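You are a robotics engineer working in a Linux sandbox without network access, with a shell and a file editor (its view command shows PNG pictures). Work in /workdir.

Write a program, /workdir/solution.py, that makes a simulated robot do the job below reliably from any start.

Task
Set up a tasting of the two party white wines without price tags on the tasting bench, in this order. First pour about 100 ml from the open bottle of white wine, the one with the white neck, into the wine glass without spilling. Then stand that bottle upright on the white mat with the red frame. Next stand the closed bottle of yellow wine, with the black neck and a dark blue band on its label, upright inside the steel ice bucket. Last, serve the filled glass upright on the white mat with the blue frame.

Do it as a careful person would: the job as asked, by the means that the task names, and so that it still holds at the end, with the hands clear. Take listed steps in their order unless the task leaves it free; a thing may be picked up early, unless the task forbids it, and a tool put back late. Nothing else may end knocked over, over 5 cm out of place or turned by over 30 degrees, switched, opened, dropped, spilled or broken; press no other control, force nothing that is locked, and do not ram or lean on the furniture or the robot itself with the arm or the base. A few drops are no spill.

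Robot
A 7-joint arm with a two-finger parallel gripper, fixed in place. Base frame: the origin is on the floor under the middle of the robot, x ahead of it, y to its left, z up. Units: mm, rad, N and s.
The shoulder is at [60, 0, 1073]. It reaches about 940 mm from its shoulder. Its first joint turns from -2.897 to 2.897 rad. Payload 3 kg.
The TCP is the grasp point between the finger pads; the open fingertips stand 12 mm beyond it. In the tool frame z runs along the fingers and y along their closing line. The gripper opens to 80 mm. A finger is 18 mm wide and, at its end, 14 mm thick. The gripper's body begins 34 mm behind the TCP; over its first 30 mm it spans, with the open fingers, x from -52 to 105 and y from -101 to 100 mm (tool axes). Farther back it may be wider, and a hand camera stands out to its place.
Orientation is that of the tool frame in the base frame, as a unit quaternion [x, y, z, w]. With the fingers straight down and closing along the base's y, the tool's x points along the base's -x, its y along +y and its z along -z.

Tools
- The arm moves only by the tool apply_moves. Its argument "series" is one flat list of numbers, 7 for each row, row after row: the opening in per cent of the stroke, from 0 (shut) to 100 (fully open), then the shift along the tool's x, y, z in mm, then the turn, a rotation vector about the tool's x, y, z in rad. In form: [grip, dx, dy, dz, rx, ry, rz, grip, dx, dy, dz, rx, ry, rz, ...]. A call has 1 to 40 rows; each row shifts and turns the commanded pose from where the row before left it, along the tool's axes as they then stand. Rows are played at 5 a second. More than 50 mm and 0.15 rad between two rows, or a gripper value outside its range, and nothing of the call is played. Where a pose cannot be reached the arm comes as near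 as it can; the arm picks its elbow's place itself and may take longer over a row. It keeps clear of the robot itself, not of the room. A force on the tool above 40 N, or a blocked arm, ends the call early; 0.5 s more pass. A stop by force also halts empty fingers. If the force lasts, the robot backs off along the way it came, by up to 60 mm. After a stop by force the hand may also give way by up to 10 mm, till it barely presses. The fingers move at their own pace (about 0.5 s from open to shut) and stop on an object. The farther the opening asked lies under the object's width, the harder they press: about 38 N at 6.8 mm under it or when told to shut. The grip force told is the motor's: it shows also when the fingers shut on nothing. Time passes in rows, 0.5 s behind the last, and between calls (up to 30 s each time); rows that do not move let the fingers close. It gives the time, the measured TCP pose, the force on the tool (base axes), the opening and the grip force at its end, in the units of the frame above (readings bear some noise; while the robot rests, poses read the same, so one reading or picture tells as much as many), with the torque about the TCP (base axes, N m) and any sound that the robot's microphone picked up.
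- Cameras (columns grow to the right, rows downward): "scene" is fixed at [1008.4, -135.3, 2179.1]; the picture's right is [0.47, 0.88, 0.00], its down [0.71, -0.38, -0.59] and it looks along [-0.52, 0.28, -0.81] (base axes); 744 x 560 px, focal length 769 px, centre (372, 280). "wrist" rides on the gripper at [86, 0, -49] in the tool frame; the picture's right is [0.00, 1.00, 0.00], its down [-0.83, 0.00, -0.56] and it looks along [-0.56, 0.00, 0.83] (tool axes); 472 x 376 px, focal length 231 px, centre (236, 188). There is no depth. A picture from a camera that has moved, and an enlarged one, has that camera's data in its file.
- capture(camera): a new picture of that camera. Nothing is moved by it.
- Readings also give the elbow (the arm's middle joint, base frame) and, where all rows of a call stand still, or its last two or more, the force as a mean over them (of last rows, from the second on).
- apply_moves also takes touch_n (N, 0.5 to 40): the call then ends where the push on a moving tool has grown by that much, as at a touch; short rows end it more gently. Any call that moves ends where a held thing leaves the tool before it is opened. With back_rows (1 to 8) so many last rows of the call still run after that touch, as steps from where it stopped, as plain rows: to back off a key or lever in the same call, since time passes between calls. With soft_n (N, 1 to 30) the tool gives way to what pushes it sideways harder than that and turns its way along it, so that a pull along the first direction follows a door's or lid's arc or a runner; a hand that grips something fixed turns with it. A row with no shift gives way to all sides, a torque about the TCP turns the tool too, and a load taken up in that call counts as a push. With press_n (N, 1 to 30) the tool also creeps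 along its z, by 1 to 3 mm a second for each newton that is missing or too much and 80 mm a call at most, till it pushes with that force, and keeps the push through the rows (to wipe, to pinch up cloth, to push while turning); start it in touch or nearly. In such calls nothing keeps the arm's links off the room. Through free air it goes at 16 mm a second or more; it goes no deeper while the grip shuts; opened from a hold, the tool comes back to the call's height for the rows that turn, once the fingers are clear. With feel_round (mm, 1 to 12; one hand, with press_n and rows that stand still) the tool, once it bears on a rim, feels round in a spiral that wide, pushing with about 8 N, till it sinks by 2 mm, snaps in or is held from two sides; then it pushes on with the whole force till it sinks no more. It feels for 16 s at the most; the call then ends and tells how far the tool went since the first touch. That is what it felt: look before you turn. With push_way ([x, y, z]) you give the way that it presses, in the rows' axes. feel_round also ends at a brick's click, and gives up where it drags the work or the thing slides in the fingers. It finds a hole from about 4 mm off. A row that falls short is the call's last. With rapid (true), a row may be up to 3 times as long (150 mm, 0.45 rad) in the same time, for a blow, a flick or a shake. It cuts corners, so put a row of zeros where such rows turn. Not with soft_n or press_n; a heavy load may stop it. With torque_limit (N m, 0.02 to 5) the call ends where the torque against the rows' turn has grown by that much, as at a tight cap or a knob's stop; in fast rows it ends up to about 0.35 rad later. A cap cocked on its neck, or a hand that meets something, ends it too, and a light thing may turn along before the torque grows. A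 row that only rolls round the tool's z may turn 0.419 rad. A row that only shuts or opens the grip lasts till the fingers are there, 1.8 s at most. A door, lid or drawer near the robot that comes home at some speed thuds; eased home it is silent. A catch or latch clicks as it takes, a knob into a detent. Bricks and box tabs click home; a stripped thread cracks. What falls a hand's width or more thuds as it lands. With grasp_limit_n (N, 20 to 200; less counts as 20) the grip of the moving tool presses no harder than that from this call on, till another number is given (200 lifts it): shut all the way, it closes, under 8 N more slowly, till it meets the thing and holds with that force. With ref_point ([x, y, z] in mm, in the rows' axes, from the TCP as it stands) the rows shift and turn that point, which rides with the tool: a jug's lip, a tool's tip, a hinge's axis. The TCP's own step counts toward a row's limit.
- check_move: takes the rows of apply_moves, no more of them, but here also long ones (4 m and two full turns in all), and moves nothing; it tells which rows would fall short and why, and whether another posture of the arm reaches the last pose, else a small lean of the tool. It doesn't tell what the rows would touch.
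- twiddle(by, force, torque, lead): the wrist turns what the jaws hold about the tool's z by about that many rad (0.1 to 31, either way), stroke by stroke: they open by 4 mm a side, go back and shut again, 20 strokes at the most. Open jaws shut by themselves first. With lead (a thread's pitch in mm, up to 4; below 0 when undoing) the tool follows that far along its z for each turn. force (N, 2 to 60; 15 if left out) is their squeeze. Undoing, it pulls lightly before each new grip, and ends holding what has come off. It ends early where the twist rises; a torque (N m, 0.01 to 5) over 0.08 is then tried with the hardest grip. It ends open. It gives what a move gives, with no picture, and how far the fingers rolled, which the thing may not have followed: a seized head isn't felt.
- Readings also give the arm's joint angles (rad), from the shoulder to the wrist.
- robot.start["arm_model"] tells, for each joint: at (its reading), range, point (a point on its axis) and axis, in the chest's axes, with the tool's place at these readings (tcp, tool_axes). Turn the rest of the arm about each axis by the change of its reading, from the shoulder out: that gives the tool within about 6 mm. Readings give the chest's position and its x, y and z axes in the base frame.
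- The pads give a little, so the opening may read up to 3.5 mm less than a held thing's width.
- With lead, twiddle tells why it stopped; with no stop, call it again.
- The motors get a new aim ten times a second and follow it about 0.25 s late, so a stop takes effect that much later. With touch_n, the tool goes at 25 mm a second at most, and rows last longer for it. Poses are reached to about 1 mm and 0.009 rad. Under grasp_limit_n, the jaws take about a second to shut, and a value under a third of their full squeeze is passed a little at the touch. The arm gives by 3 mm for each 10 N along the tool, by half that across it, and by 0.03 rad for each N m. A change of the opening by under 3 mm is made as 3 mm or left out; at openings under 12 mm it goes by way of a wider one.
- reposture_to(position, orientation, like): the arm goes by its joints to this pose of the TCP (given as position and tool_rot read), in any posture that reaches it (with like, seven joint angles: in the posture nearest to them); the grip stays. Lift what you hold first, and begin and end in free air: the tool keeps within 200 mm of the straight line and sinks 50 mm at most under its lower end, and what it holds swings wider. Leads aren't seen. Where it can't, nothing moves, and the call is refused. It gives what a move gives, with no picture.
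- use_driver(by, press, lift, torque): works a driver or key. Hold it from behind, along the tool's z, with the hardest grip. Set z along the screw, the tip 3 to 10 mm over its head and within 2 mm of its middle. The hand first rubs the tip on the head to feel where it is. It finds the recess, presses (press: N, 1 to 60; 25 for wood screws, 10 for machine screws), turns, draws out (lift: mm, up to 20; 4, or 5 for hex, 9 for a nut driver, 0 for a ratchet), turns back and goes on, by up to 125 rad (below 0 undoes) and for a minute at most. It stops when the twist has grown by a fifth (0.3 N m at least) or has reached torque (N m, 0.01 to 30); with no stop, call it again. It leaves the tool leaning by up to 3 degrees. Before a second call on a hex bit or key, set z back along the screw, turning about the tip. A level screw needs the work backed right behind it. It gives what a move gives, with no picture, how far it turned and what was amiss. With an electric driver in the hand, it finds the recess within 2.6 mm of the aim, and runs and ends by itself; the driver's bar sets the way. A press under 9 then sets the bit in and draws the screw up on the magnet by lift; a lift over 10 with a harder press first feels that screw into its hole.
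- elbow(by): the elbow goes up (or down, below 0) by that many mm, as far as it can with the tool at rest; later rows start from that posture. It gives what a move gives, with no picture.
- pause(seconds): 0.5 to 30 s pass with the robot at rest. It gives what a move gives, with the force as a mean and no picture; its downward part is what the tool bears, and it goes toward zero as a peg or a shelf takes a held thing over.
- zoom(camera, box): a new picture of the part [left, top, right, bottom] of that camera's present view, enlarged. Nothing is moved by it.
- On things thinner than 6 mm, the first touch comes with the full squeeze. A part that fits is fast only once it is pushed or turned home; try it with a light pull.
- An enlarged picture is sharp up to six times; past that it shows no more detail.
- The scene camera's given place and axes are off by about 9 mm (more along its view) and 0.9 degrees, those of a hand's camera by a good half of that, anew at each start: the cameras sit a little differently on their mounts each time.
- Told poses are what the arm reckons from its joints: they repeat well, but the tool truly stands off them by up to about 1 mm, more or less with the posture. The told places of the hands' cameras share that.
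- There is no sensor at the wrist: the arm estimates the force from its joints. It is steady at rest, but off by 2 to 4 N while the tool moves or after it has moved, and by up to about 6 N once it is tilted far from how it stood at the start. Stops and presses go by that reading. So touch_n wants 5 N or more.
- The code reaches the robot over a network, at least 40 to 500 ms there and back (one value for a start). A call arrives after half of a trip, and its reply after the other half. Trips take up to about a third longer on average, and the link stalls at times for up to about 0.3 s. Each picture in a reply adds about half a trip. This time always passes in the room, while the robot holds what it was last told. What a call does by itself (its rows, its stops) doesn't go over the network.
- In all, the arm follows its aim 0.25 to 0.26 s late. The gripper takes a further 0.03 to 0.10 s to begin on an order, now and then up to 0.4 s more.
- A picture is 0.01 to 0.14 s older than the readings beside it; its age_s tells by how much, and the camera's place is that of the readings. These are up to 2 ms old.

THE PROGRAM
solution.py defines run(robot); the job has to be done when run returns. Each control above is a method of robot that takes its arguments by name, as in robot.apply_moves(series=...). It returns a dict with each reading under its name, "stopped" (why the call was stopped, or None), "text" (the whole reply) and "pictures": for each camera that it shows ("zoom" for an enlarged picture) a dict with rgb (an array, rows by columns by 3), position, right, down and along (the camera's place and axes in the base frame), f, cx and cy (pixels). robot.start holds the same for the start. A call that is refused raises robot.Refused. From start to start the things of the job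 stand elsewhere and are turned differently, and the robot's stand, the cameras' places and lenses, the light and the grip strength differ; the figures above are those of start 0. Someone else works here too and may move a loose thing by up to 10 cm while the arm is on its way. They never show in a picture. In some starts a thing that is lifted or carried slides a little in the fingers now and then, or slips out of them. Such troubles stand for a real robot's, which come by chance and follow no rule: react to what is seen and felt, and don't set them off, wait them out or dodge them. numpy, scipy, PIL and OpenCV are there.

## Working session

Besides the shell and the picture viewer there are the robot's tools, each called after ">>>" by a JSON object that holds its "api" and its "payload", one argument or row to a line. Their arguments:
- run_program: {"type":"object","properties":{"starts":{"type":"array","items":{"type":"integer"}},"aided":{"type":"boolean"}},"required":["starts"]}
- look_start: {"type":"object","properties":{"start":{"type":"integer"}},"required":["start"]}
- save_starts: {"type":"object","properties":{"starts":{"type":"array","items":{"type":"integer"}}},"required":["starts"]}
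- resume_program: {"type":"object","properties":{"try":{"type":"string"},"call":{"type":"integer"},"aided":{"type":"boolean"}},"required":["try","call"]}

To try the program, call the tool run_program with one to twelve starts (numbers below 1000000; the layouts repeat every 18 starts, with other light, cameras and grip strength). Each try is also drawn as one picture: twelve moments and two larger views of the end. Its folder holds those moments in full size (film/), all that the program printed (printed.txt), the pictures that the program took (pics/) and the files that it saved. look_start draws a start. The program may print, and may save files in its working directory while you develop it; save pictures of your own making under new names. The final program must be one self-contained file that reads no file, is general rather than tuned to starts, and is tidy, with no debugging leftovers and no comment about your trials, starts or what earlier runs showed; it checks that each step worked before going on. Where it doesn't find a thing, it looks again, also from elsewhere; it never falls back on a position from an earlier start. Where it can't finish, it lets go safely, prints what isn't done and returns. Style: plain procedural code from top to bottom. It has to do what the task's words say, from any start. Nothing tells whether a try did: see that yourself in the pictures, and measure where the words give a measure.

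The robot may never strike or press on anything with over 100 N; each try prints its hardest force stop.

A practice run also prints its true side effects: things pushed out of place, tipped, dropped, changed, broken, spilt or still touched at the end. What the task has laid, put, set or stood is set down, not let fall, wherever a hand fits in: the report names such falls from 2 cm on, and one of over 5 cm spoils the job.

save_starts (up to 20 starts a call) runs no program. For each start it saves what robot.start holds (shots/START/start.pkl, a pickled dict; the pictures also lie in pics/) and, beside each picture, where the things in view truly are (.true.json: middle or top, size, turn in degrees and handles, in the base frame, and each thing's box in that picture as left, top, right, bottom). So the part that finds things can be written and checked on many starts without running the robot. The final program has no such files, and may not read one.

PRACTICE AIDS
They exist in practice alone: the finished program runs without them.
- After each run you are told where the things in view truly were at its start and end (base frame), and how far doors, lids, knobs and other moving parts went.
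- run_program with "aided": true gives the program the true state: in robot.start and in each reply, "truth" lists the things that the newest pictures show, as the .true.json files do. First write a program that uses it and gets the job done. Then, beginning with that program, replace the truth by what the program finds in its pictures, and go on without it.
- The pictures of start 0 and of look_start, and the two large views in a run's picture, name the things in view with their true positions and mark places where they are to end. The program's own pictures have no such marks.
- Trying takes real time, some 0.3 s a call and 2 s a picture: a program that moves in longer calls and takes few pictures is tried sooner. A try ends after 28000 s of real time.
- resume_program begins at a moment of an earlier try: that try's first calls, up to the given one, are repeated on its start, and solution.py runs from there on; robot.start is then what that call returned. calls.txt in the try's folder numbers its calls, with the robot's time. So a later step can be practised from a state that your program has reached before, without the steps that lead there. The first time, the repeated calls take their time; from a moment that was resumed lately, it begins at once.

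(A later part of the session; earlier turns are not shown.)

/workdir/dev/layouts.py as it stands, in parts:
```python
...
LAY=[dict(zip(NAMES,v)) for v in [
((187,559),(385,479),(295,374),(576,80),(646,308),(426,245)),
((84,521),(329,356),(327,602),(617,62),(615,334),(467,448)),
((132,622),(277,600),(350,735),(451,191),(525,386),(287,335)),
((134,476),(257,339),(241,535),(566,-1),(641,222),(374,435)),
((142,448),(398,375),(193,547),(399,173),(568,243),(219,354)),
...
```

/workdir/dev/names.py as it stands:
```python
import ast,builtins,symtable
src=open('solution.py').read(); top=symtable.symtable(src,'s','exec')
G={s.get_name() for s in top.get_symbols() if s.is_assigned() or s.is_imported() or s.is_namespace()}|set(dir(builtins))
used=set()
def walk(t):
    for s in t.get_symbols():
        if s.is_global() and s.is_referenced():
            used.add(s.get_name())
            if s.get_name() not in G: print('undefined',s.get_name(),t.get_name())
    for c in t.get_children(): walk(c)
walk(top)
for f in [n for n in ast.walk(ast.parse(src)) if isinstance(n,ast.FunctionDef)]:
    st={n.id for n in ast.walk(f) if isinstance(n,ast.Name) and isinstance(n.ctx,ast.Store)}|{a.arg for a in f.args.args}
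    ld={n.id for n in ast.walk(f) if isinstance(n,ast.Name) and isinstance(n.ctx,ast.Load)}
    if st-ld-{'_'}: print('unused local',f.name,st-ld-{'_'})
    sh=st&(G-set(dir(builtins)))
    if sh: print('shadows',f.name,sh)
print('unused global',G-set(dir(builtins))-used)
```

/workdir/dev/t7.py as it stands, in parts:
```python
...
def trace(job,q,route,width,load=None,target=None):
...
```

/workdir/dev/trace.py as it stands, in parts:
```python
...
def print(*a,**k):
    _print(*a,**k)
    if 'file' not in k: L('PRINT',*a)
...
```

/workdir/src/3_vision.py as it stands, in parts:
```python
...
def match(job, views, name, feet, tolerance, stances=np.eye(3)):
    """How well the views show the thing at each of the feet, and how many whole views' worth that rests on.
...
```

View /workdir/runs/025_start104/film.png

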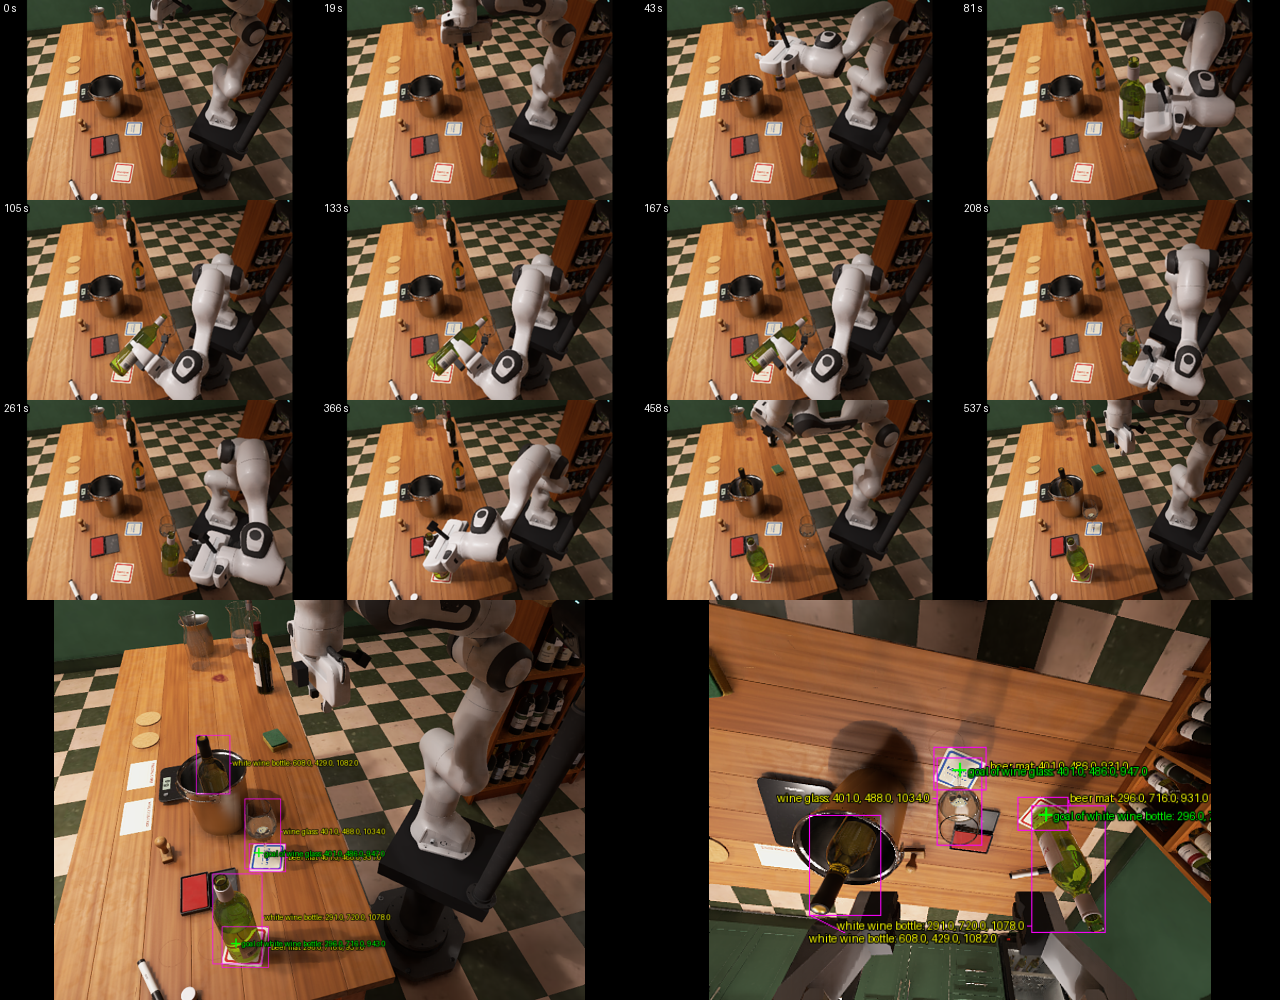

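```bash
cd /workdir && python - <<'E'
import re,glob,numpy as np
exec(open('dev/layouts.py').read())
for d in sorted(glob.glob('runs/020_start*')):
    k=int(d.split('start')[1])%18; seen={}
    for l in open(d+'/trace.txt'):
        if l.startswith('>> pick'): break
        m=re.match(r'   judge (.*) call \d+ \w* (\S+) \[(.*?)\]',l)
        if m: seen[m[1]]=np.linalg.norm(np.array(m[3].split(),float)[:2]-LAY[k][m[1]])
    print(d[-3:],{n[:4]:round(v) for n,v in seen.items() if v>3},end=' ')
print()
for f in sorted(glob.glob('runs/0*/trace.txt')):
    for l in open(f):
        m=re.match(r'   MOVED (.*?) \[(.*?)\] -> \[(.*?)\]',l)
        if m and np.linalg.norm(np.array(m[2].split(),float)-np.array(m[3].split(),float))>12: print(f[5:18],l.strip()[:110])
E
```

```text
100 {} 101 {'buck': 17} 102 {} 103 {'buck': 4, 'clos': 4} 104 {} 105 {} 106 {'glas': 4} 107 {} 108 {'open': 4, 'clos': 4} 109 {'clos': 4} 110 {} 111 {} 
013_start1/tr MOVED bucket [ 615.  334. 1025.] -> [615. 334. 934.] tilt 0 at call 27
021_start82/t MOVED open bottle [ 271.  654. 1078.] -> [ 257.  654. 1078.] tilt 0 at call 251
```

```bash
cd /workdir && cat mk.sh && ./mk.sh final && python dev/names.py | grep -v shadows; wc -l solution.py; ls runs | tail -5
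```

```text
#!/bin/sh
cd /workdir; cat src/[1-6]_*.py > solution.py; [ "$1" = final ] || cat dev/trace.py >> solution.py
[ "$1" = inject ] && sed -i 's/^INJECT=0/INJECT=1/' solution.py
python -c "exec(open('solution.py').read())"; rm -f trace.txt; python -m pyflakes solution.py 2>/dev/null | head
unused global {'run'}
1240 solution.py
025_start68
025_start75
025_start82
025_start86
025_start89
```

```bash
cd /workdir && sed -n 1,420p solution.py
```

```text
"""Wine tasting: pour 100 ml, then set the two bottles and the glass in their places.

Lengths are in mm, angles in rad, volumes in ml. Heights of shapes count from their foot.
"""
from types import SimpleNamespace

import cv2
import numpy as np
from scipy.ndimage import gaussian_filter1d
from scipy.optimize import least_squares
from scipy.spatial.transform import Rotation

UP = np.array([0.0, 0.0, 1.0])
BENCH_GUESS = 930.0             # first guess of the bench's height; the survey measures it
MAT_FRAME = 39.05               # from a mat's middle to the middle of its printed frame
MAT_TOP = 1.5
BUCKET_FLOOR = 4.0
MATS = ("red mat", "blue mat")

# profile: (height, radius) of the outline. rings: (height, radius, half angle of the visible arc).
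# The fine ones show only from near. solids: (radius, top) of cylinders that enclose the thing.
SHAPES = {
    "bucket": dict(
        profile=[(0, 77.5), (175, 88.7), (190, 89.0)],
        levels=[*range(15, 170, 20)],
        rings=[(189, 90.0, np.pi), (0, 78.0, 1.2)],
        solids=[(104, 192)]),
    "open bottle": dict(
        profile=[(6, 37.3), (186, 37.3), (200, 34.5), (210, 27.5), (218, 20.0), (226, 16.0),
                 (238, 14.8), (275, 15.0), (277, 12.6), (293, 12.6)],
        levels=[*range(12, 190, 16), 196, 205, 214, 232, 243, 250, 257, 264, 271, 283, 289],
        rings=[(2, 36.0, 1.2), (239, 15.0, 1.2), (276, 15.0, 1.2), (293, 12.0, np.pi)],
        solids=[(37.5, 205), (28, 222), (16, 294)]),
    "closed bottle": dict(
        profile=[(6, 37.3), (184, 37.3), (200, 33.0), (210, 26.0), (220, 17.5), (228, 15.0),
                 (238, 14.6), (296, 14.8)],
        levels=[*range(12, 190, 16), 196, 205, 214, 232, *range(242, 295, 7)],
        rings=[(2, 36.0, 1.2), (238, 14.6, 1.2), (296, 11.5, np.pi)],
        solids=[(37.5, 205), (28, 222), (16, 297)]),
    "glass": dict(
        profile=[(15, 3.8), (82, 3.8), (90, 10.0), (100, 20.0), (110, 29.0), (120, 35.0), (130, 38.5),
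                 (140, 39.8), (150, 39.4), (160, 38.2), (170, 37.0), (185, 35.0), (205, 31.5)],
        levels=[*range(114, 200, 8)],
        rings=[(205, 31.0, np.pi)],
        fine_levels=[25, 35, 45, 55, 65, 75, 98, 106],
        fine_rings=[(1.5, 37.0, np.pi)],
        solids=[(41, 206)]),
}


class Trouble(Exception):
    """A step can't be done as things stand, or didn't work."""


# ---------------------------------------------------------------- the arm's model

# Balls (x, y, z, radius) that enclose the hand and the wrist, in the tool frame.
HAND_BALLS = np.array(
    [(0, y, -55, 23) for y in np.linspace(-81, 81, 7)]
    + [(0, y, -80, 33) for y in np.linspace(-74, 74, 5)]
    + [(0, 100, -95, 20), (0, 70, -125, 25), (10, -75, -130, 35), (-33, 0, -52, 20), (55, 0, -78, 16),
       (90, 0, -62, 22), (0, 0, -120, 47), (0, 0, -160, 47), (0, 0, -200, 51), (0, 0, -235, 51)], float)
# Balls (back along the forearm, out along the wrist's axis, radius), from the wrist's middle.
FOREARM_BALLS = np.array(
    [(0, -15, 52), (0, 30, 54), (0, 78, 54), (60, 80, 48), (125, 72, 46), (190, 45, 58), (255, 0, 62),
     (320, 0, 62), (384, 0, 62)], float)
MAST = (-166.0, 169.0, 28.0)    # x, y and radius of the camera mast on the robot's stand
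SHOULDER = np.array([60.0, 0.0])
LEVEL_TOOL = np.array([[0.0, 0.0, 1.0], [0.0, -1.0, 0.0], [1.0, 0.0, 0.0]])


def turn(vector):
    return Rotation.from_rotvec(vector).as_matrix()


def heading(angle):
    """Level unit vector(s) with this azimuth."""
    return np.stack([np.cos(angle), np.sin(angle), np.zeros_like(angle)], -1)


def attitude(angles):
    """Tool axes for (azimuth, pitch, roll): fingers along the azimuth and pitched down, the camera on top."""
    return Rotation.from_euler("ZYX", angles).as_matrix() @ LEVEL_TOOL


def poses(point, azimuth, pitch=0.0, roll=0.0, tip=(0.0, 0.0, 0.0)):
    """Tool pose(s) (x, y, z, azimuth, pitch, roll) that put the tool frame's point tip at point."""
    angles = np.stack(np.broadcast_arrays(azimuth, pitch, roll), -1).astype(float)
    return np.concatenate([point - attitude(angles) @ np.array(tip, float), angles], -1)


def at_height(pose, z):
    """The same pose(s) at another height."""
    pose = np.array(pose, float)
    pose[..., 2] = z
    return pose


def polar(point):
    """Level distance and azimuth of point(s) from the shoulder."""
    x, y = np.moveaxis(point[..., :2] - SHOULDER, -1, 0)
    return np.hypot(x, y), np.arctan2(y, x)


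def arm_model(start):
    model, chest = start["arm_model"], np.array(start["chest position"], float)
    axes = np.array(model["axis"], float)
    axes /= np.linalg.norm(axes, axis=1, keepdims=True)
    return SimpleNamespace(
        at=np.array(model["at"]), range=np.array(model["range"]), points=np.array(model["point"]) + chest,
        axes=axes, skews=np.array([np.cross(np.eye(3), a) for a in axes]), tcp=np.array(model["tcp"]) + chest,
        tool=Rotation.from_matrix(np.array(model["tool_axes"]).T).as_matrix())


def forward(arm, q):
    """For rows of joint angles: the TCP, the tool's axes, and each joint's point and axis."""
    rot, shift = np.tile(np.eye(3), (len(q), 1, 1)), np.zeros((len(q), 3))
    points, axes = [], []
    for i, skew in enumerate(arm.skews):
        points.append(rot @ arm.points[i] + shift)
        axes.append(rot @ arm.axes[i])
        angle = (q[:, i] - arm.at[i])[:, None, None]
        rot = rot @ (np.eye(3) + np.sin(angle) * skew + (1 - np.cos(angle)) * (skew @ skew))
        shift = points[-1] - rot @ arm.points[i]
    return rot @ arm.tcp + shift, rot @ arm.tool, np.stack(points, 1), np.stack(axes, 1)


def solve(arm, q, place, rot, rounds, relax=0.0):
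    """Joint angles near q for the tool pose(s), and how far each still misses.

    With relax, the spare freedom draws the joints away from their limits.
    """
    middle, half = arm.range.mean(1), np.ptp(arm.range, axis=1) / 2
    for k in range(rounds + 1):
        tcp, tool, points, axes = forward(arm, q)
        twist = Rotation.from_matrix(rot @ tool.transpose(0, 2, 1)).as_rotvec()
        miss = np.hstack([(place - tcp) / 300, twist])
        if k == rounds:
            return q, np.linalg.norm(miss, axis=1)
        jac = np.concatenate([np.cross(axes, tcp[:, None] - points) / 300, axes], 2)
        inverse = jac @ np.linalg.inv(jac.transpose(0, 2, 1) @ jac + 1e-3 * np.eye(6))
        pull = -(relax if k < rounds - 3 else 0.0) * ((q - middle) / half) ** 3
        step = pull + (inverse @ (miss[..., None] - jac.transpose(0, 2, 1) @ pull[..., None]))[..., 0]
        step *= np.minimum(1, 0.4 / (np.abs(step).max(1, keepdims=True) + 1e-9))
        q = np.clip(q + step, arm.range[:, 0], arm.range[:, 1])


def shape_balls(name):
    """Heights and radii of balls on a thing's axis that fill its outline."""
    heights, radii = np.array(SHAPES[name]["profile"]).T
    if name == "bucket":
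        return np.array([70.0, 100.0, 130.0]), np.array([78.0, 88.0, 90.0])
    if name == "glass":
        return np.array([5.0, 60.0, 135.0, 175.0]), np.array([37.0, 8.0, 41.0, 38.0])
    at = np.array([20, 45, 70, 95, 120, 145, 165, 183, 222, 240, 260, 280], float)
    return at, np.interp(at, heights, radii)


def robot_balls(arm, q, width, load=None):
    """Balls round the robot for rows of joint angles: middles, radii and the part that each is of."""
    tcp, tool, points, axes = forward(arm, q)
    fingers = [(0, side * (width / 2 + out), z, 12) for side in (-1, 1) for out, z in ((8, 1), (14, -20))]
    riding, parts = np.vstack([HAND_BALLS, fingers]), ["hand"] * (len(HAND_BALLS) + 4)
    if load is not None:
        heights, radii = shape_balls(load.name)
        riding = np.vstack([riding, np.column_stack([load.foot + heights[:, None] * load.axis, radii])])
        parts += ["load"] * len(radii)
    forearm = (points[:, 4:5] - FOREARM_BALLS[:, :1] * axes[:, 4:5] + FOREARM_BALLS[:, 1:2] * axes[:, 5:6])
    upper = points[:, 1:2] + np.array([[0], [0.3], [0.6], [0.85]]) * (points[:, 2:3] - points[:, 1:2])
    elbow = points[:, 3:4] + np.array([[-35], [35]]) * axes[:, 3:4]
    middles = np.concatenate([tcp[:, None] + riding[:, :3] @ tool.transpose(0, 2, 1), forearm, upper, elbow], 1)
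    radii = np.concatenate([riding[:, 3], FOREARM_BALLS[:, 2], [85, 68, 62, 60, 60, 60]])
    return middles, radii, np.array(parts + ["arm"] * (len(radii) - len(parts)))


# ---------------------------------------------------------------- pictures

def make_view(job, picture, camera):
    """A picture with its camera's data and the robot's own bulk at that time."""
    middles, radii, parts = robot_balls(job.arm, joints(job)[None], job.reading["width"], job.load)
    return SimpleNamespace(
        camera=camera, rgb=np.asarray(picture["rgb"], np.float32), origin=np.array(picture["position"], float),
        axes=np.column_stack([picture["right"], picture["down"], picture["along"]]), f=picture["f"],
        centre=np.array([picture["cx"], picture["cy"]]) - 0.5, balls=np.column_stack([middles[0], radii]),
        owners=np.where(parts == "load", job.load.name if job.load else "", "robot"))


def frame(job, view):
    """The camera's place and axes, corrected for how it sits on its mount."""
    fix = job.fix[view.camera]
    return view.origin + view.axes @ fix[:3], view.axes @ turn(fix[3:])


def project(job, view, points):
    """Pixels and depths of points."""
    origin, axes = frame(job, view)
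    local = (points - origin.astype(points.dtype)) @ axes.astype(points.dtype)
    depth = np.maximum(local[..., 2], 1.0)
    return local[..., :2] * (view.f / depth)[..., None] + view.centre.astype(points.dtype), depth


def rays(job, view, pixels):
    """The camera's place and, for each pixel, the step along its ray per unit of depth."""
    origin, axes = frame(job, view)
    flat = (pixels - view.centre) / view.f
    return origin, np.concatenate([flat, np.ones_like(flat[..., :1])], -1) @ axes.T


def sample(image, pixels):
    """An image's values at an (n, m, 2) array of pixels; zero outside it."""
    return cv2.remap(image, np.ascontiguousarray(pixels, np.float32), None, cv2.INTER_LINEAR)


def free_depth(job, view, but):
    """For each pixel, the depth of the robot or of a thing other than the one named; an empty glass is clear."""
    balls = [view.balls[view.owners != but]]
    for name, foot in job.at.items():
        if name not in (but, *MATS, *view.owners) and (name != "glass" or job.poured):
            heights, radii = shape_balls(name)
            balls.append(np.column_stack([foot + heights[:, None] * UP, radii]))
    balls = np.vstack(balls)
    rows, columns = view.rgb.shape[:2]
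    pixels = np.stack(np.meshgrid(np.arange(1.5, columns, 4), np.arange(1.5, rows, 4)), -1)
    origin, steps = rays(job, view, pixels)
    length = np.linalg.norm(steps, axis=-1, keepdims=True)
    offsets = balls[:, :3] - origin
    outside = (offsets ** 2).sum(1) - (balls[:, 3] + 2) ** 2
    along = steps / length @ offsets.T
    depth = np.where((along > 0) & (outside > 0) & (along ** 2 > outside), along / length, 1e4).min(-1)
    depth = cv2.resize(depth.astype(np.float32), (columns, rows), interpolation=cv2.INTER_NEAREST)
    depth[:2] = depth[-2:] = depth[:, :2] = depth[:, -2:] = 0
    return depth


def in_sight(job, view, name, points):
    """Which of an (n, m, 3) array of points on a thing the view shows."""
    pixels, depth = project(job, view, points)
    return sample(free_depth(job, view, name), pixels) > depth


# ---------------------------------------------------------------- mats and calibration

def frame_colour(rgb, name):
    """How strongly each pixel has the colour of this mat's frame."""
    red, green, blue = np.moveaxis(np.log(rgb + 12), -1, 0)
    return red - green if name == "red mat" else blue - red


def find_mat(job, views, name, middle, span):
    """The best match for a mat within span of middle: its score, foot and yaw."""
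    ticks = np.arange(-span - 50, span + 51, 2, dtype=np.float32)
    x, y = np.meshgrid(middle[0] + ticks, middle[1] + ticks)
    plane = np.stack([x, y, np.full_like(x, job.bench + MAT_TOP)], -1).astype(np.float32)
    ridges, seen = np.zeros(x.shape, np.float32), np.zeros(x.shape, np.float32)
    for view in views:
        rgb, visible = sample(view.rgb, project(job, view, plane)[0]), in_sight(job, view, name, plane)
        tint = cv2.morphologyEx(frame_colour(rgb, name), cv2.MORPH_TOPHAT, np.ones((7, 7)))
        dark = cv2.morphologyEx(np.log(rgb[..., 1] + 12), cv2.MORPH_BLACKHAT, np.ones((7, 7)))
        ridges += np.clip(np.minimum(tint, dark) / 0.25 - 0.2, 0, 1) * visible
        seen += visible
    u, v = np.meshgrid(np.arange(-60, 61, 2), np.arange(-60, 61, 2))
    best = (0.0, np.append(middle[:2], job.bench), 0.0)
    for yaw in np.radians(np.arange(0, 90, 5)):
        reach = np.maximum(abs(u * np.cos(yaw) + v * np.sin(yaw)), abs(v * np.cos(yaw) - u * np.sin(yaw)))
        band = (abs(reach - MAT_FRAME) < 2).astype(np.float32)
        beside = (abs(abs(reach - MAT_FRAME) - 7.5) < 1.5).astype(np.float32)
        band, beside = band / band.sum(), beside / beside.sum()
        score = cv2.filter2D(ridges, -1, band - beside) / np.maximum(cv2.filter2D(seen, -1, band), 0.5)
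        score = score[25:-25, 25:-25]
        i, j = np.unravel_index(score.argmax(), score.shape)
        if score[i, j] > best[0]:
            best = (float(score[i, j]), np.array([x[0, j + 25], y[i + 25, 0], job.bench], float), yaw)
    return best


def frame_pixels(job, view, name, foot, yaw):
    """Pixels on the middle line of a mat's frame, and the azimuth of the side that each is on."""
    sides = np.repeat(yaw + np.arange(4) * np.pi / 2, 9)
    along = np.tile(np.linspace(-26, 26, 9), 4)[:, None]
    across = MAT_FRAME + np.arange(-10, 10.01, 0.2)
    points = foot + MAT_TOP * UP + along * heading(sides + np.pi / 2)
    points = points[:, None] + across[:, None] * heading(sides)[:, None]
    pixels, visible = project(job, view, points)[0], in_sight(job, view, name, points).all(1)
    shade = gaussian_filter1d(np.log(sample(view.rgb, pixels)[..., 1] + 12), 3, axis=1)
    dip = gaussian_filter1d(np.minimum(shade[:, :-44], shade[:, 44:]) - shade[:, 22:-22], 2, axis=1)
    good = visible & (dip.max(1) > 0.25)
    return pixels[np.arange(len(sides)), dip.argmax(1) + 22][good], sides[good]


def calibrate(job, sightings):
    """Fit both cameras' mounting errors, the bench's height and the mats to (view, mat, foot, yaw) sightings."""
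    marks = [(view, MATS.index(name), *frame_pixels(job, view, name, foot, yaw)) for view, name, foot, yaw in sightings]
    first = [next((*foot[:2], yaw) for _, seen, foot, yaw in sightings if seen == name) for name in MATS]

    def misfit(values):
        job.fix = {"wrist": values[:6], "scene": values[6:12]}
        errors = [values[:12] / np.repeat([4, 0.008, 10, 0.016], 3) * 0.3, [(values[12] - BENCH_GUESS) * 0.3]]
        for view, k, pixels, sides in marks:
            x, y, yaw = values[13 + 3 * k:16 + 3 * k]
            origin, steps = rays(job, view, pixels)
            points = origin + steps * ((values[12] + MAT_TOP - origin[2]) / steps[:, 2:])
            outward = heading(yaw + np.round((sides - yaw) / (np.pi / 2)) * np.pi / 2)
            errors.append((((points - [x, y, 0]) * outward).sum(1) - MAT_FRAME) / 3)
        return np.concatenate(errors)

    values = np.concatenate([np.zeros(12), [job.bench], *first])
    for loss, scale in (("soft_l1", 1.0), ("cauchy", 0.3)):
        values = least_squares(misfit, values, loss=loss, f_scale=scale, x_scale="jac").x
    error = 3 * np.median(abs(misfit(values)[13:]))
    job.bench = values[12]
    for k, name in enumerate(MATS):
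        job.at[name] = np.array([*values[13 + 3 * k:15 + 3 * k], job.bench])
    return error


# ---------------------------------------------------------------- round things

def outline(name, eyes, near):
    """In a thing's own frame: points on its outline as seen from each of the eyes, and normals across it."""
    shape = SHAPES[name]
    heights, radii = np.array(shape["profile"]).T
    z = np.tile(shape["levels"] + near * shape.get("fine_levels", []), 2).astype(float)
    r = np.interp(z, heights, radii)
    slope = (np.interp(z + 1, heights, radii) - np.interp(z - 1, heights, radii)) / 2
    facing = np.arctan2(eyes[:, 1:2], eyes[:, :1])
    cosine = (r + slope * (eyes[:, 2:] - z)) / np.hypot(eyes[:, :1], eyes[:, 1:2])
    outward = heading(facing + np.repeat([-1, 1], len(z) // 2) * np.arccos(np.clip(cosine, -1, 1)))
    points = [outward * r[:, None] + z[:, None] * UP]
    normals = [(outward - slope[:, None] * UP) * (abs(cosine) < 1)[..., None]]
    for height, radius, arc in shape["rings"] + near * shape.get("fine_rings", []):
        count = int(arc * np.sqrt(radius) * 1.4)
        angles = facing + (np.arange(count) + 0.5 - count / 2) * 2 * arc / count
        points.append(heading(angles) * radius + height * UP)
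        normals.append(np.cross(heading(angles + np.pi / 2), points[-1] - eyes[:, None]))
    return np.concatenate(points, 1), np.concatenate(normals, 1)


def edge_field(view, blur):
    """Strength and doubled direction of the edges round each pixel, saturating at clear edges."""
    image = cv2.GaussianBlur(np.log(view.rgb + 15), (0, 0), max(0.6, 0.35 * blur))
    gx, gy = cv2.Sobel(image, -1, 1, 0) / 8, cv2.Sobel(image, -1, 0, 1) / 8
    tensor = np.stack([(gx * gx - gy * gy).sum(-1), (2 * gx * gy).sum(-1), (gx * gx + gy * gy).sum(-1)], -1)
    tensor = cv2.GaussianBlur(tensor, (0, 0), blur)
    return tensor[..., :2] / (tensor[..., 2:] + (0.08 / max(blur, 1.0)) ** 2)


def colour_cues(name, rgb):
    """(heights on the axis, map of the pixels that suit the thing there) for a bottle's colours."""
    red, green, blue = np.moveaxis(cv2.GaussianBlur(rgb, (0, 0), 1.0), -1, 0)
    bright, dull = np.maximum(np.maximum(red, green), blue), np.minimum(np.minimum(red, green), blue)
    if name == "open bottle":
        return [((30, 60, 90, 120, 150, 180, 200), (green > 0.8 * red) & (blue < 0.55 * green) & (green > 20)),
                ((246, 254, 262), (dull > 0.6 * bright) & (bright > 60))]
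    if name == "closed bottle":
        return [((30, 60, 90, 120, 150, 180), (green < 0.85 * red) & (blue < 0.5 * green) & (red > 35)),
                ((245, 255, 265, 275), (bright < 75) & (bright - dull < 25))]
    return []


def match(job, views, name, feet, tolerance, stances=np.eye(3)):
    """How well the views show the thing at each of the feet, and how many whole views' worth that rests on.

    The rows of a stance are the thing's own axes.
    """
    total, seen = np.zeros(len(feet)), np.zeros(len(feet))
    stances = np.broadcast_to(stances, (len(feet), 3, 3))
    for view in views:
        origin, axes = frame(job, view)
        distance = np.linalg.norm((feet + 150 * stances[:, 2]).mean(0) - origin)
        field = edge_field(view, max(0.8, max(tolerance / distance, 0.001) * view.f))
        free, cues = free_depth(job, view, name), colour_cues(name, view.rgb)
        for first in range(0, len(feet), 4000):
            part = slice(first, first + 4000)
            foot, stance = feet[part, None], stances[part]
            points, normals = outline(name, ((origin - foot) * stance).sum(-1), bool(distance < 300))
            pixels, depth = project(job, view, foot + points @ stance)
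            nx, ny, _ = np.moveaxis(normals @ (stance @ axes), -1, 0)
            visible = (sample(free, pixels) > depth) & (nx * nx + ny * ny > 1e-9)
            edges = sample(field, pixels)
            fit = (edges[..., 0] * (nx * nx - ny * ny) + edges[..., 1] * 2 * nx * ny) / (nx * nx + ny * ny + 1e-9)
            score = (fit * visible).mean(1)
            for heights, suits in cues:
                pixels, depth = project(job, view, foot + np.array(heights)[:, None] * stance[:, 2:])
                hits = (sample(suits.astype(np.float32), pixels) - 0.6) * (sample(free, pixels) > depth)
                score += 0.25 * hits.mean(1)
            total[part] += score
            seen[part] += visible.mean(1)
    return total, seen


def grid(middle, span, step):
    """Level grid of places within span of middle."""
    ticks = np.arange(-span, span + step / 2, step)
    offsets = np.stack(np.meshgrid(ticks, ticks, [0.0]), -1).reshape(-1, 3)
    return middle + offsets[np.linalg.norm(offsets, axis=1) <= span]


def far_wall(foot, eye, levels, count):
    """Points on arcs at these levels on the wall of the glass that is farthest from eye."""
    angles = np.arctan2(*(foot - eye)[1::-1]) + np.linspace(-1.1, 1.1, count)
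    radii = np.interp(levels, *np.array(SHAPES["glass"]["profile"]).T) - 1.5
    return foot + levels[:, None, None] * UP + radii[:, None, None] * heading(angles)

# ---------------------------------------------------------------- looking

GOOD_MATCH = 0.42               # score of a thing's outline from which it counts as found
SURE_MATCH = 0.5                # the same for a thing in the fingers
GOOD_MAT = 0.5
LEVELS = np.arange(100, 175, 0.5)
# Where the wine's edge shows on the far wall of the glass, and what the glass then holds.
GLASS_LEVELS = (107, 112, 117, 122, 127, 132, 137, 142, 170)
GLASS_VOLUMES = (8, 17, 30, 46, 64, 84, 106, 128, 245)


def joints(job):
    return np.array(job.reading["joint angles"], float)


def tool_pose(job):
    return np.array(job.reading["position"], float), Rotation.from_quat(job.reading["tool_rot"]).as_matrix()
```

```bash
cd /workdir && sed -n 420,850p solution.py
```

```text
    return np.array(job.reading["position"], float), Rotation.from_quat(job.reading["tool_rot"]).as_matrix()


def capture(job, camera):
    return make_view(job, job.robot.capture(camera=camera)["pictures"][camera], camera)


def expected_view(job, camera):
    """What a camera's view would be now, for aiming: its pixels are those of the start."""
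    picture = dict(job.robot.start["pictures"][camera])
    if camera == "wrist":
        place, axes = tool_pose(job)
        swing = axes @ Rotation.from_quat(job.robot.start["tool_rot"]).as_matrix().T
        picture["position"] = place + swing @ (np.array(picture["position"]) - job.robot.start["position"])
        picture.update({key: swing @ picture[key] for key in ("right", "down", "along")})
    return make_view(job, picture, camera)


def close_ups(job, name, foot, reach, cameras=("scene", "wrist"), axis=UP):
    """Enlarged pictures of the space within reach of a thing, from the cameras that can see enough of it."""
    wide, top = np.max(SHAPES[name]["solids"], 0) if name in SHAPES else (62, 0)
    ring = heading(np.arange(12) * np.pi / 6) * (wide + reach)
    points = foot + ring + np.linspace(0, top + min(reach, 40) * 0.7, 5)[:, None, None] * axis
    views = []
    for camera in cameras:
        whole = expected_view(job, camera)
        if in_sight(job, whole, name, points).mean() > 0.12:
            pixels, size = project(job, whole, points)[0], np.array(whole.rgb.shape[1::-1])
            low, high = np.clip(pixels.min((0, 1)), 0, size), np.clip(pixels.max((0, 1)), 0, size)
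            share = np.clip(((high - low) / size).max(), 1 / 6, 1)
            low = np.clip((low + high - share * size) / 2, 0, (1 - share) * size)
            box = [int(round(value)) for value in (*low, *(low + share * size))]
            views.append(make_view(job, job.robot.zoom(camera=camera, box=box)["pictures"]["zoom"], camera))
    return views


def peak(places, scores):
    """The middle of the best-scoring places."""
    best = places[scores.argmax()]
    weights = np.maximum(scores - 0.9 * scores.max(), 0) * (np.linalg.norm(places - best, axis=1) < 4)
    return weights @ places / weights.sum() if weights.any() else best


def judge(job, name, foot, doubt=0.0):
    """Look closely at a thing said to stand at foot: its score (None if hidden) and its refined foot.

    doubt is taken off the evidence, so it counts the more the less of the thing is in sight.
    """
    views = close_ups(job, name, foot, 20)
    if not views:
        return None, foot
    if name in MATS:
        score, better, _ = find_mat(job, views, name, foot, 10)
        rim = foot + heading(np.arange(16) * np.pi / 8)[None] * 45
        seen = max(in_sight(job, view, name, rim).mean() for view in views)
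        return (score * GOOD_MATCH / GOOD_MAT - doubt if seen > 0.5 else None), better
    for span, step, tolerance in ((10, 2, 1.5), (3, 0.5, 0.5)):
        feet = grid(foot, span, step)
        total, seen = match(job, views, name, feet, tolerance)
        scores = total / np.maximum(seen, 0.5)
        foot = peak(feet, scores)
    return (scores.max() - doubt / seen.mean() if seen.mean() > 0.4 else None), foot


def candidates(job, views, name, middle, span):
    """The few likeliest places for a thing within span of middle."""
    if name in MATS:
        return [find_mat(job, views, name, middle, span)[1]]
    feet = grid(middle, span, 5)
    feet = feet[(polar(feet)[0] > 250) & (polar(feet)[0] < 950)]
    for other, foot in job.at.items():
        if other in SHAPES and other != name and {name, other} != {"bucket", "closed bottle"}:
            feet = feet[np.linalg.norm(feet - foot, axis=1) > 30 + SHAPES[other]["solids"][0][0] * 0.8]
    total, seen = match(job, views, name, feet, 2.0)
    scores, found = total / (seen + 1), []
    for _ in range(3):
        found.append(feet[scores.argmax()])
        scores[np.linalg.norm(feet - found[-1], axis=1) < 25] = -1
    return found


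def search(job, views, name, middle, span):
    """Note the thing's place if one of the likeliest places in the views stands a close look.

    Stray edges fit part of a slim outline somewhere by chance, so such a find has to be clearer.
    """
    for foot in candidates(job, views, name, middle, span) if views else []:
        score, foot = judge(job, name, foot, doubt=0.05 if name == "bucket" else 0.14)
        if score is not None and score > GOOD_MATCH:
            job.at[name] = foot
            return True
    return False


def recheck(job, name):
    """Bring a thing's place up to date. True if it was seen, None if its place is hidden, False if it is gone."""
    score, foot = judge(job, name, job.at[name])
    if score is not None and score > GOOD_MATCH:
        job.at[name] = foot
        return True
    if search(job, close_ups(job, name, job.at[name], 115), name, job.at[name], 125):
        return True
    return None if score is None else False


def loose_things(job):
    """The things and mats that are neither held nor done with."""
    return [name for name in job.at if name not in job.settled and (job.load is None or name != job.load.name)]


def changed(job, goal):
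    """Look at the goal and the loose things again: whether one of them has been moved.

    One that can't be found from here stops the step, unless that was a false alarm before.
    """
    moved = False
    for name in loose_things(job):
        if name in SHAPES or name == goal:
            before = job.at[name]
            if recheck(job, name) is False and name not in job.doubted:
                job.doubted.append(name)
                raise Trouble(f"the {name} is not where it was")
            moved |= np.linalg.norm(job.at[name] - before) > 8
    return moved


def measure_load(job):
    """See how far the load has slid and leant in the fingers. False if the scene camera can't tell."""
    load, grasp, (place, axes) = job.load, job.load.grasp, tool_pose(job)
    views = close_ups(job, load.name, place + axes @ load.foot - 25 * axes @ load.axis, 40, ["scene"], axes @ load.axis)
    best = np.array([25.0, 0.0, 0.0, 0.0])
    for spans, steps, tolerance in (((31, 3, 0, grasp.lean), (2, 3, 1, 1), 1.5),
                                    ((2, 1.5, 1.5, min(grasp.lean, 1)), (1, 1.5, 1.5, 0.25), 0.6)):
        ticks = [np.arange(-span, span + step / 2, step) for span, step in zip(spans, steps)]
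        trials = best + np.stack(np.meshgrid(*ticks), -1).reshape(-1, 4)
        slide, depth, aside, lean = trials.T
        stances = attitude(np.column_stack([0 * lean, grasp.pitch + np.radians(lean), 0 * lean]))
        feet = np.column_stack([0 * aside, aside, grasp.depth + depth])
        feet -= (grasp.height + slide)[:, None] * stances[:, 2]
        total, seen = match(job, views, load.name, place + feet @ axes.T, tolerance, stances @ axes.T)
        scores = total / np.maximum(seen, 0.5)
        k = (scores - 0.004 * (depth ** 2 + lean ** 2)).argmax()
        best = trials[k]
    if scores[k] < SURE_MATCH or seen[k] < 0.4:
        return False
    load.foot, load.axis = feet[k] * [1, 0, 1], stances[k, 2]
    return True


def slid(job):
    """Look at the load: whether it has slid so far that its way has to be planned anew."""
    foot = job.load.foot
    return measure_load(job) and np.linalg.norm(job.load.foot - foot) > 15


def wall_colours(job):
    """The colours on the far wall of the glass, a row for each of LEVELS; not a number where it is hidden."""
    foot = job.at["glass"]
    for view in close_ups(job, "glass", foot, 12, ["scene"]):
        wall = far_wall(foot, frame(job, view)[0], LEVELS, 60)
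        colours = sample(cv2.GaussianBlur(np.log(view.rgb + 15), (0, 0), 0.0004 * view.f), project(job, view, wall)[0])
        return np.where(in_sight(job, view, "glass", wall)[..., None], colours, np.nan)
    return np.full((len(LEVELS), 60, 3), np.nan)


def wine_seen(job, change):
    """The wine in the glass, from the level up to which its wall's colours have changed.

    None if no level shows, or one that is far from what has been poured.
    """
    visible = np.isfinite(change[..., 0])
    change = np.nan_to_num(change)
    shade = change.mean(-1)
    strength = np.clip((np.linalg.norm(change - shade[..., None], axis=-1) + abs(shade) / 4) / 0.12, 0, 1)
    rows = strength.sum(1) / np.maximum(visible.sum(1), 1)
    steps = np.correlate(rows, np.repeat([1, 0, -1], [12, 1, 12]) / 12, "valid")
    k = steps.argmax()
    if steps[k] < 0.25 or rows[:k + 12].mean() < 0.45 or visible[k:].sum(1)[:45].min() < 15:
        return None
    seen = np.interp(LEVELS[k + 12], GLASS_LEVELS, GLASS_VOLUMES)
    return seen if -45 < seen - job.poured < 70 else None

# ---------------------------------------------------------------- planning

# Grasps: the height on the thing, how far beyond the TCP its axis stands, the fingers' pitch, the width
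# between them, their opening on the way in and out, the least height at which they are drawn back, how far
# the thing may slide in them and still be held well, and the degrees that it may come to lean in them.
BODY = SimpleNamespace(height=115, depth=5, pitch=0.0, width=72, opening=80, leave=230, spare=20, lean=9)
NECK = SimpleNamespace(height=243, depth=0, pitch=0.35, width=29, opening=64, leave=0, spare=22, lean=0)
STEM = SimpleNamespace(height=67, depth=5, pitch=0.0, width=7, opening=48, leave=0, spare=60, lean=0)
STAND_OFF = 85                  # from a grasp back to where the fingers are clear of the thing
CARRY_HEIGHTS = (100, 230, 325)  # of a carried thing's foot over the bench; the last clears all things
OFFSETS = np.radians(np.arange(-120, 121, 7.5))  # of the fingers' azimuth from the line out from the shoulder
POUR_TILTS = np.radians([66, 82, 100])
TIGHT = 5.0                     # cost from which a route leaves little room
LIMIT = 1e3                     # cost of a route that can't be taken


def gaps(job, q, width, load, target):
    """For rows of joint angles: the room left to each obstacle, and how far low parts stray into the clutter."""
    middles, radii, parts = robot_balls(job.arm, q, width, load)
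    radii = radii + 12 * (parts == "arm")
    under = middles[..., 2] - radii - job.bench
    room = [under[:, parts != "load"].min(1) + 8,
            (np.linalg.norm(middles[..., :2] - MAST[:2], axis=-1) - radii - MAST[2]).min(1) + 8,
            (polar(middles)[0] - radii)[:, parts != "arm"].min(1) - 130]
    for name, foot in job.at.items():
        if name in SHAPES and (load is None or name != load.name):
            counted = {"hand": name != target or load is not None, "load": name != target, "arm": True}
            wide, top = np.array(SHAPES[name]["solids"]).T[:, :, None, None]
            across = np.linalg.norm(middles[..., :2] - foot[:2], axis=-1) - wide
            above = middles[..., 2] - foot[2] - top
            apart = np.hypot(np.maximum(across, 0), np.maximum(above, 0)) + np.minimum(np.maximum(across, above), 0)
            room.append((apart - radii)[..., [counted[part] for part in parts]].min((0, 2)))
    stray = np.clip((85 - under) / 30, 0, 1) * (polar(middles)[0] + radii - 700)
    return np.stack(room, 1), stray[:, parts != "load"].max(1)


def follow(job, q, route, width, load=None, target=None):
    """Take the arm's model along a batch of routes: the joint angles at their ends, and their costs."""
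    room, stray, slack, worst = np.inf, 0.0, np.inf, 0.0
    for start, end in zip(route, route[1:]):
        span = abs(end - start).reshape(-1, 6).max(0)
        count = int(max(span[:3].max() / 40, span[3:].max() / 0.2)) + 1
        for share in np.arange(1, count + 1) / count:
            pose = np.broadcast_to(start + (end - start) * share, (len(q), 6))
            q, miss = solve(job.arm, q, pose[:, :3], attitude(pose[:, 3:]), 3)
            here, astray = gaps(job, q, width, load, target)
            room, stray, worst = np.minimum(room, here), np.maximum(stray, astray), np.maximum(worst, miss)
            slack = np.minimum(slack, np.minimum(q - job.arm.range[:, 0], job.arm.range[:, 1] - q).min(1))
            slack = np.minimum(slack, np.minimum(q[:, 3] - 0.55, abs(q[:, 5]) / 2))
    cost = 4 * np.exp(-np.maximum(room, -30) / 10).sum(1) + 2 * np.exp(-slack / 0.12) + stray / 150
    return q, cost + LIMIT * ((room.min(1) < 2) | (worst > 0.004))


def cheapest(routes, cost, **others):
    """The cheapest of a batch of routes, with its cost and its entries of the other arrays."""
    best = cost.argmin()
    return SimpleNamespace(route=[np.broadcast_to(pose, (len(cost), 6))[best] for pose in routes], cost=cost[best],
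                           **{key: values[best] for key, values in others.items()})


def backed(pose, by=STAND_OFF):
    """Grasp pose(s) drawn level back until the fingers are clear."""
    return pose - np.concatenate([by * heading(pose[..., 3]), np.zeros_like(pose[..., 3:])], -1)


def leaving(job, pose, grasp):
    """Grasp pose(s) raised to where the open fingers have room round the thing."""
    return at_height(pose, np.maximum(pose[..., 2], job.bench + grasp.leave))


def way_up(job, pose):
    """From pose(s) straight up over all things, then to a perch, away from the mast, for changing the posture."""
    bearing = polar(pose)[1]
    offset = (pose[..., 3] - bearing + np.pi) % (2 * np.pi) - np.pi
    swing = np.minimum(bearing, 1.0) - bearing
    perch = at_height(pose, job.bench + 510)
    perch[..., :2] = SHOULDER + 570 * heading(bearing + swing)[..., :2]
    perch[..., 3] += swing + np.sign(offset) * 0.9 - offset
    return [at_height(pose, job.bench + 400), perch]


def held(name, grasp):
    """A thing as a load: its foot and axis in the tool frame when it is taken as planned."""
    axis = attitude([0, grasp.pitch, 0]).T @ UP
    return SimpleNamespace(name=name, grasp=grasp, axis=axis, foot=grasp.depth * UP - grasp.height * axis)


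def plan_pick(job, load, side, swivel):
    """The best way down to a thing, with the fingers turned to one side; its route starts at the perch."""
    bearing = polar(job.at[load.name])[1]
    hold = poses(job.at[load.name], bearing + OFFSETS[OFFSETS * side > 0], load.grasp.pitch, tip=load.foot)
    seed = [bearing - 0.4 * side - swivel, 0.4, swivel, 1.8, 1.6 * side, 1.5, 0.65 * side]
    q, _ = solve(job.arm, np.tile(seed, (len(hold), 1)), hold[:, :3], attitude(hold[:, 3:]), 20)
    route = [hold, backed(hold), *way_up(job, backed(hold))]
    top, first = follow(job, q, route[:2], load.grasp.opening, target=load.name)
    top, second = follow(job, top, route[1:], load.grasp.opening)
    return cheapest(route[::-1], first + second, q=q, entry=top)


def carry_options(job, pose, load, goal):
    """Azimuths to arrive with at goal, each with a TCP height to carry the load at."""
    azimuths = polar(goal)[1] + OFFSETS
    azimuths += np.round((pose[3] - azimuths) / (2 * np.pi)) * 2 * np.pi
    heights = job.bench + np.array(CARRY_HEIGHTS) - (attitude([0, pose[4], 0]) @ load.foot)[2]
    return [values.ravel() for values in np.meshgrid(azimuths[abs(azimuths - pose[3]) < 2.6], heights)]


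def way_across(pose, ends, heights):
    """From pose straight up to each of the heights, and across to over each of the ends."""
    return [pose, at_height(np.tile(pose, (len(ends), 1)), heights), at_height(ends, heights)]


def over_glass(job, load, azimuth, tilt):
    """Pose(s) that hold the open bottle's lip over the glass at this tilt, whose sign is the way it rolls."""
    side = np.sign(tilt)
    over = 205 + 15 + 2 * np.maximum(0, 82 - np.degrees(abs(tilt)))
    point = job.at["glass"] + np.multiply.outer(over, UP) + heading(azimuth + side * np.pi / 2) * 10
    pose = poses(point, azimuth, 0.0, tilt, tip=load.foot + 293 * load.axis)
    pose[..., :3] -= attitude(pose[..., 3:])[..., 1] * 11 * np.asarray(side)[..., None]
    return pose


def hidden_share(job, q, load):
    """For rows of joint angles: how much of the wine's level the robot and its load hide from the scene camera."""
    middles, radii, _ = robot_balls(job.arm, q, load.grasp.width, load)
    lines = far_wall(job.at["glass"], job.eye, np.array([115.0, 150.0]), 5).reshape(-1, 3) - job.eye
    length = np.linalg.norm(lines, axis=1)
    along = (middles - job.eye) @ (lines / length[:, None]).T
    outside = ((middles - job.eye) ** 2).sum(-1) - (radii + 3) ** 2
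    return ((along < length) & (along ** 2 > outside[..., None])).any(1).mean(1)


def plan_pour(job, q, pose, load):
    """The best way from pose to the glass; its route ends with the bottle upright beside the glass."""
    azimuths, heights = np.tile(carry_options(job, pose, load, job.at["glass"]), 2)
    sides = np.repeat([-1, 1], len(heights) // 2)
    tilted = [over_glass(job, load, azimuths, sides * tilt) for tilt in POUR_TILTS]
    route = way_across(pose, tilted[0] * [1, 1, 1, 1, 1, 0], heights)
    q, first = follow(job, np.tile(q, (len(heights), 1)), route, load.grasp.width, load)
    pouring, second = follow(job, q, [route[-1], *tilted[:2]], load.grasp.width, load)
    second = np.maximum(second, follow(job, pouring, tilted[1:], load.grasp.width, load)[1])
    cost = first + second + 4 * hidden_share(job, pouring, load) ** 2 + (heights.max() - heights) / 150
    return cheapest(route, cost, q=q, side=sides)


def upright_pitch(load):
    """The fingers' pitch that holds the load upright."""
    return np.arctan2(-load.axis[2], load.axis[0])


def plan_place(job, q, pose, load, spot, into=None):
    """The best way from pose to set the load down on spot and to leave; its route ends where it stands."""
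    azimuths, heights = carry_options(job, pose, load, spot)
    down = poses(spot, azimuths, upright_pitch(load), tip=load.foot)
    route = [*way_across(pose, down, heights), down]
    q, across = follow(job, np.tile(q, (len(heights), 1)), route[:-1], load.grasp.width, load)
    q, lower = follow(job, q, route[-2:], load.grasp.width, load, into)
    after = SimpleNamespace(**{**vars(job), "at": {**job.at, load.name: spot}})
    left = leaving(job, down, load.grasp)
    clear, back = follow(after, q, [down, left, backed(left)], load.grasp.opening, target=load.name)
    _, rise = follow(after, clear, [backed(left), *way_up(job, backed(left))], load.grasp.opening)
    return cheapest(route, across + lower + back + rise + (heights.max() - heights) / 150, q=q)


def plan_step(job, load, spot, into=None, pouring=False):
    """The way to pick a thing that makes the pick, the pouring if any, and the setting down cheapest."""
    ways = [plan_pick(job, load, side, swivel) for side in (-1, 1) for swivel in (0.0, 0.6, -0.6)]
    ways.sort(key=lambda way: way.cost)
    best = ways[0]
    for way in ways:
        way.total, last = way.cost, way
        if way is best or way.cost < min(best.total - 1, LIMIT):
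            if pouring:
                last = plan_pour(job, last.q, last.route[-1], load)
                way.total += last.cost
            cost = plan_place(job, last.q, last.route[-1], load, spot, into).cost
            way.total += min(cost, TIGHT) if pouring else cost
            best = min(best, way, key=lambda plan: plan.total)
    return best

# ---------------------------------------------------------------- moving

EMPTY = 3.0                     # opening under which the fingers hold nothing


def note(job, reply):
    """Keep a reply's readings, and raise if the load has gone."""
    job.reading = reply
    if job.load is not None and reply["width"] < EMPTY:
        raise Trouble(f"the {job.load.name} slipped out of the fingers")
    return reply


def send(job, places, attitudes, **options):
    """One call that takes the tool from where it stands through these places and attitudes."""
    place, axes = tool_pose(job)
    series = []
    for next_place, next_axes in zip(places, attitudes):
        twist = Rotation.from_matrix(axes.T @ next_axes).as_rotvec()
        series += [float(value) for value in (job.opening / 0.8, *axes.T @ (next_place - place), *twist)]
        place, axes = next_place, next_axes
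    return job.robot.apply_moves(series=series, **options)


def play(job, path, **options):
    """One call through a list of poses."""
    path = np.array(path)
    reply = send(job, path[:, :3], attitude(path[:, 3:]), **options)
    job.pose = np.concatenate([reply["position"], path[-1, 3:]])
    return note(job, reply)


def move(job, *route, pace=40.0, **options):
    """Go through the poses of a route, easing in and out of each leg; pace is the longest row."""
    for goal in route:
        for _ in range(3):
            place, axes = tool_pose(job)
            start = np.concatenate([place, angles_near(axes, job.pose[3:])])
            start[3] += np.round((goal[3] - start[3]) / (2 * np.pi)) * 2 * np.pi
            rows = max(np.linalg.norm(goal[:3] - place) / pace, np.linalg.norm(goal[3:] - start[3:]) / (pace / 320))
            count = min(int(rows * np.pi / 2) + 1, 40)
            shares = (1 - np.cos(np.arange(1, count + 1) / count * np.pi)) / 2
            reply = play(job, start + shares[:, None] * (goal - start), **options)
            if reply["stopped"] or np.linalg.norm(job.pose[:3] - goal[:3]) < 5:
                break
        if reply["stopped"] or np.linalg.norm(job.pose[:3] - goal[:3]) >= 5:
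            raise Trouble(f"a move ended early: {reply['stopped'] or 'out of reach'}")


def angles_near(axes, angles):
    """Azimuth, pitch and roll of these tool axes, counted the same way round as angles."""
    exact = Rotation.from_matrix(axes @ LEVEL_TOOL.T).as_euler("ZYX")
    return angles + (exact - angles + np.pi) % (2 * np.pi) - np.pi


def set_fingers(job, opening, steps=1, **options):
    series = []
    for job.opening in np.linspace(job.reading["width"], opening, steps + 1)[1:]:
        series += [float(job.opening / 0.8), 0, 0, 0, 0, 0, 0]
    note(job, job.robot.apply_moves(series=series + series[-7:] * 2, **options))


def reposture(job, pose, q):
    """Go by the joints, in short stages that stay over all things, to a high pose in the posture q."""
    for stage in np.linspace(joints(job), q, int(abs(q - joints(job)).max() / 1.2) + 2)[1:]:
        path = np.linspace(joints(job), stage, 25)[1:]
        places, axes, _, _ = forward(job.arm, path)
        middles, radii, parts = robot_balls(job.arm, path, job.opening)
        lowest = (middles[..., 2] - radii)[:, parts == "hand"].min(1)
```

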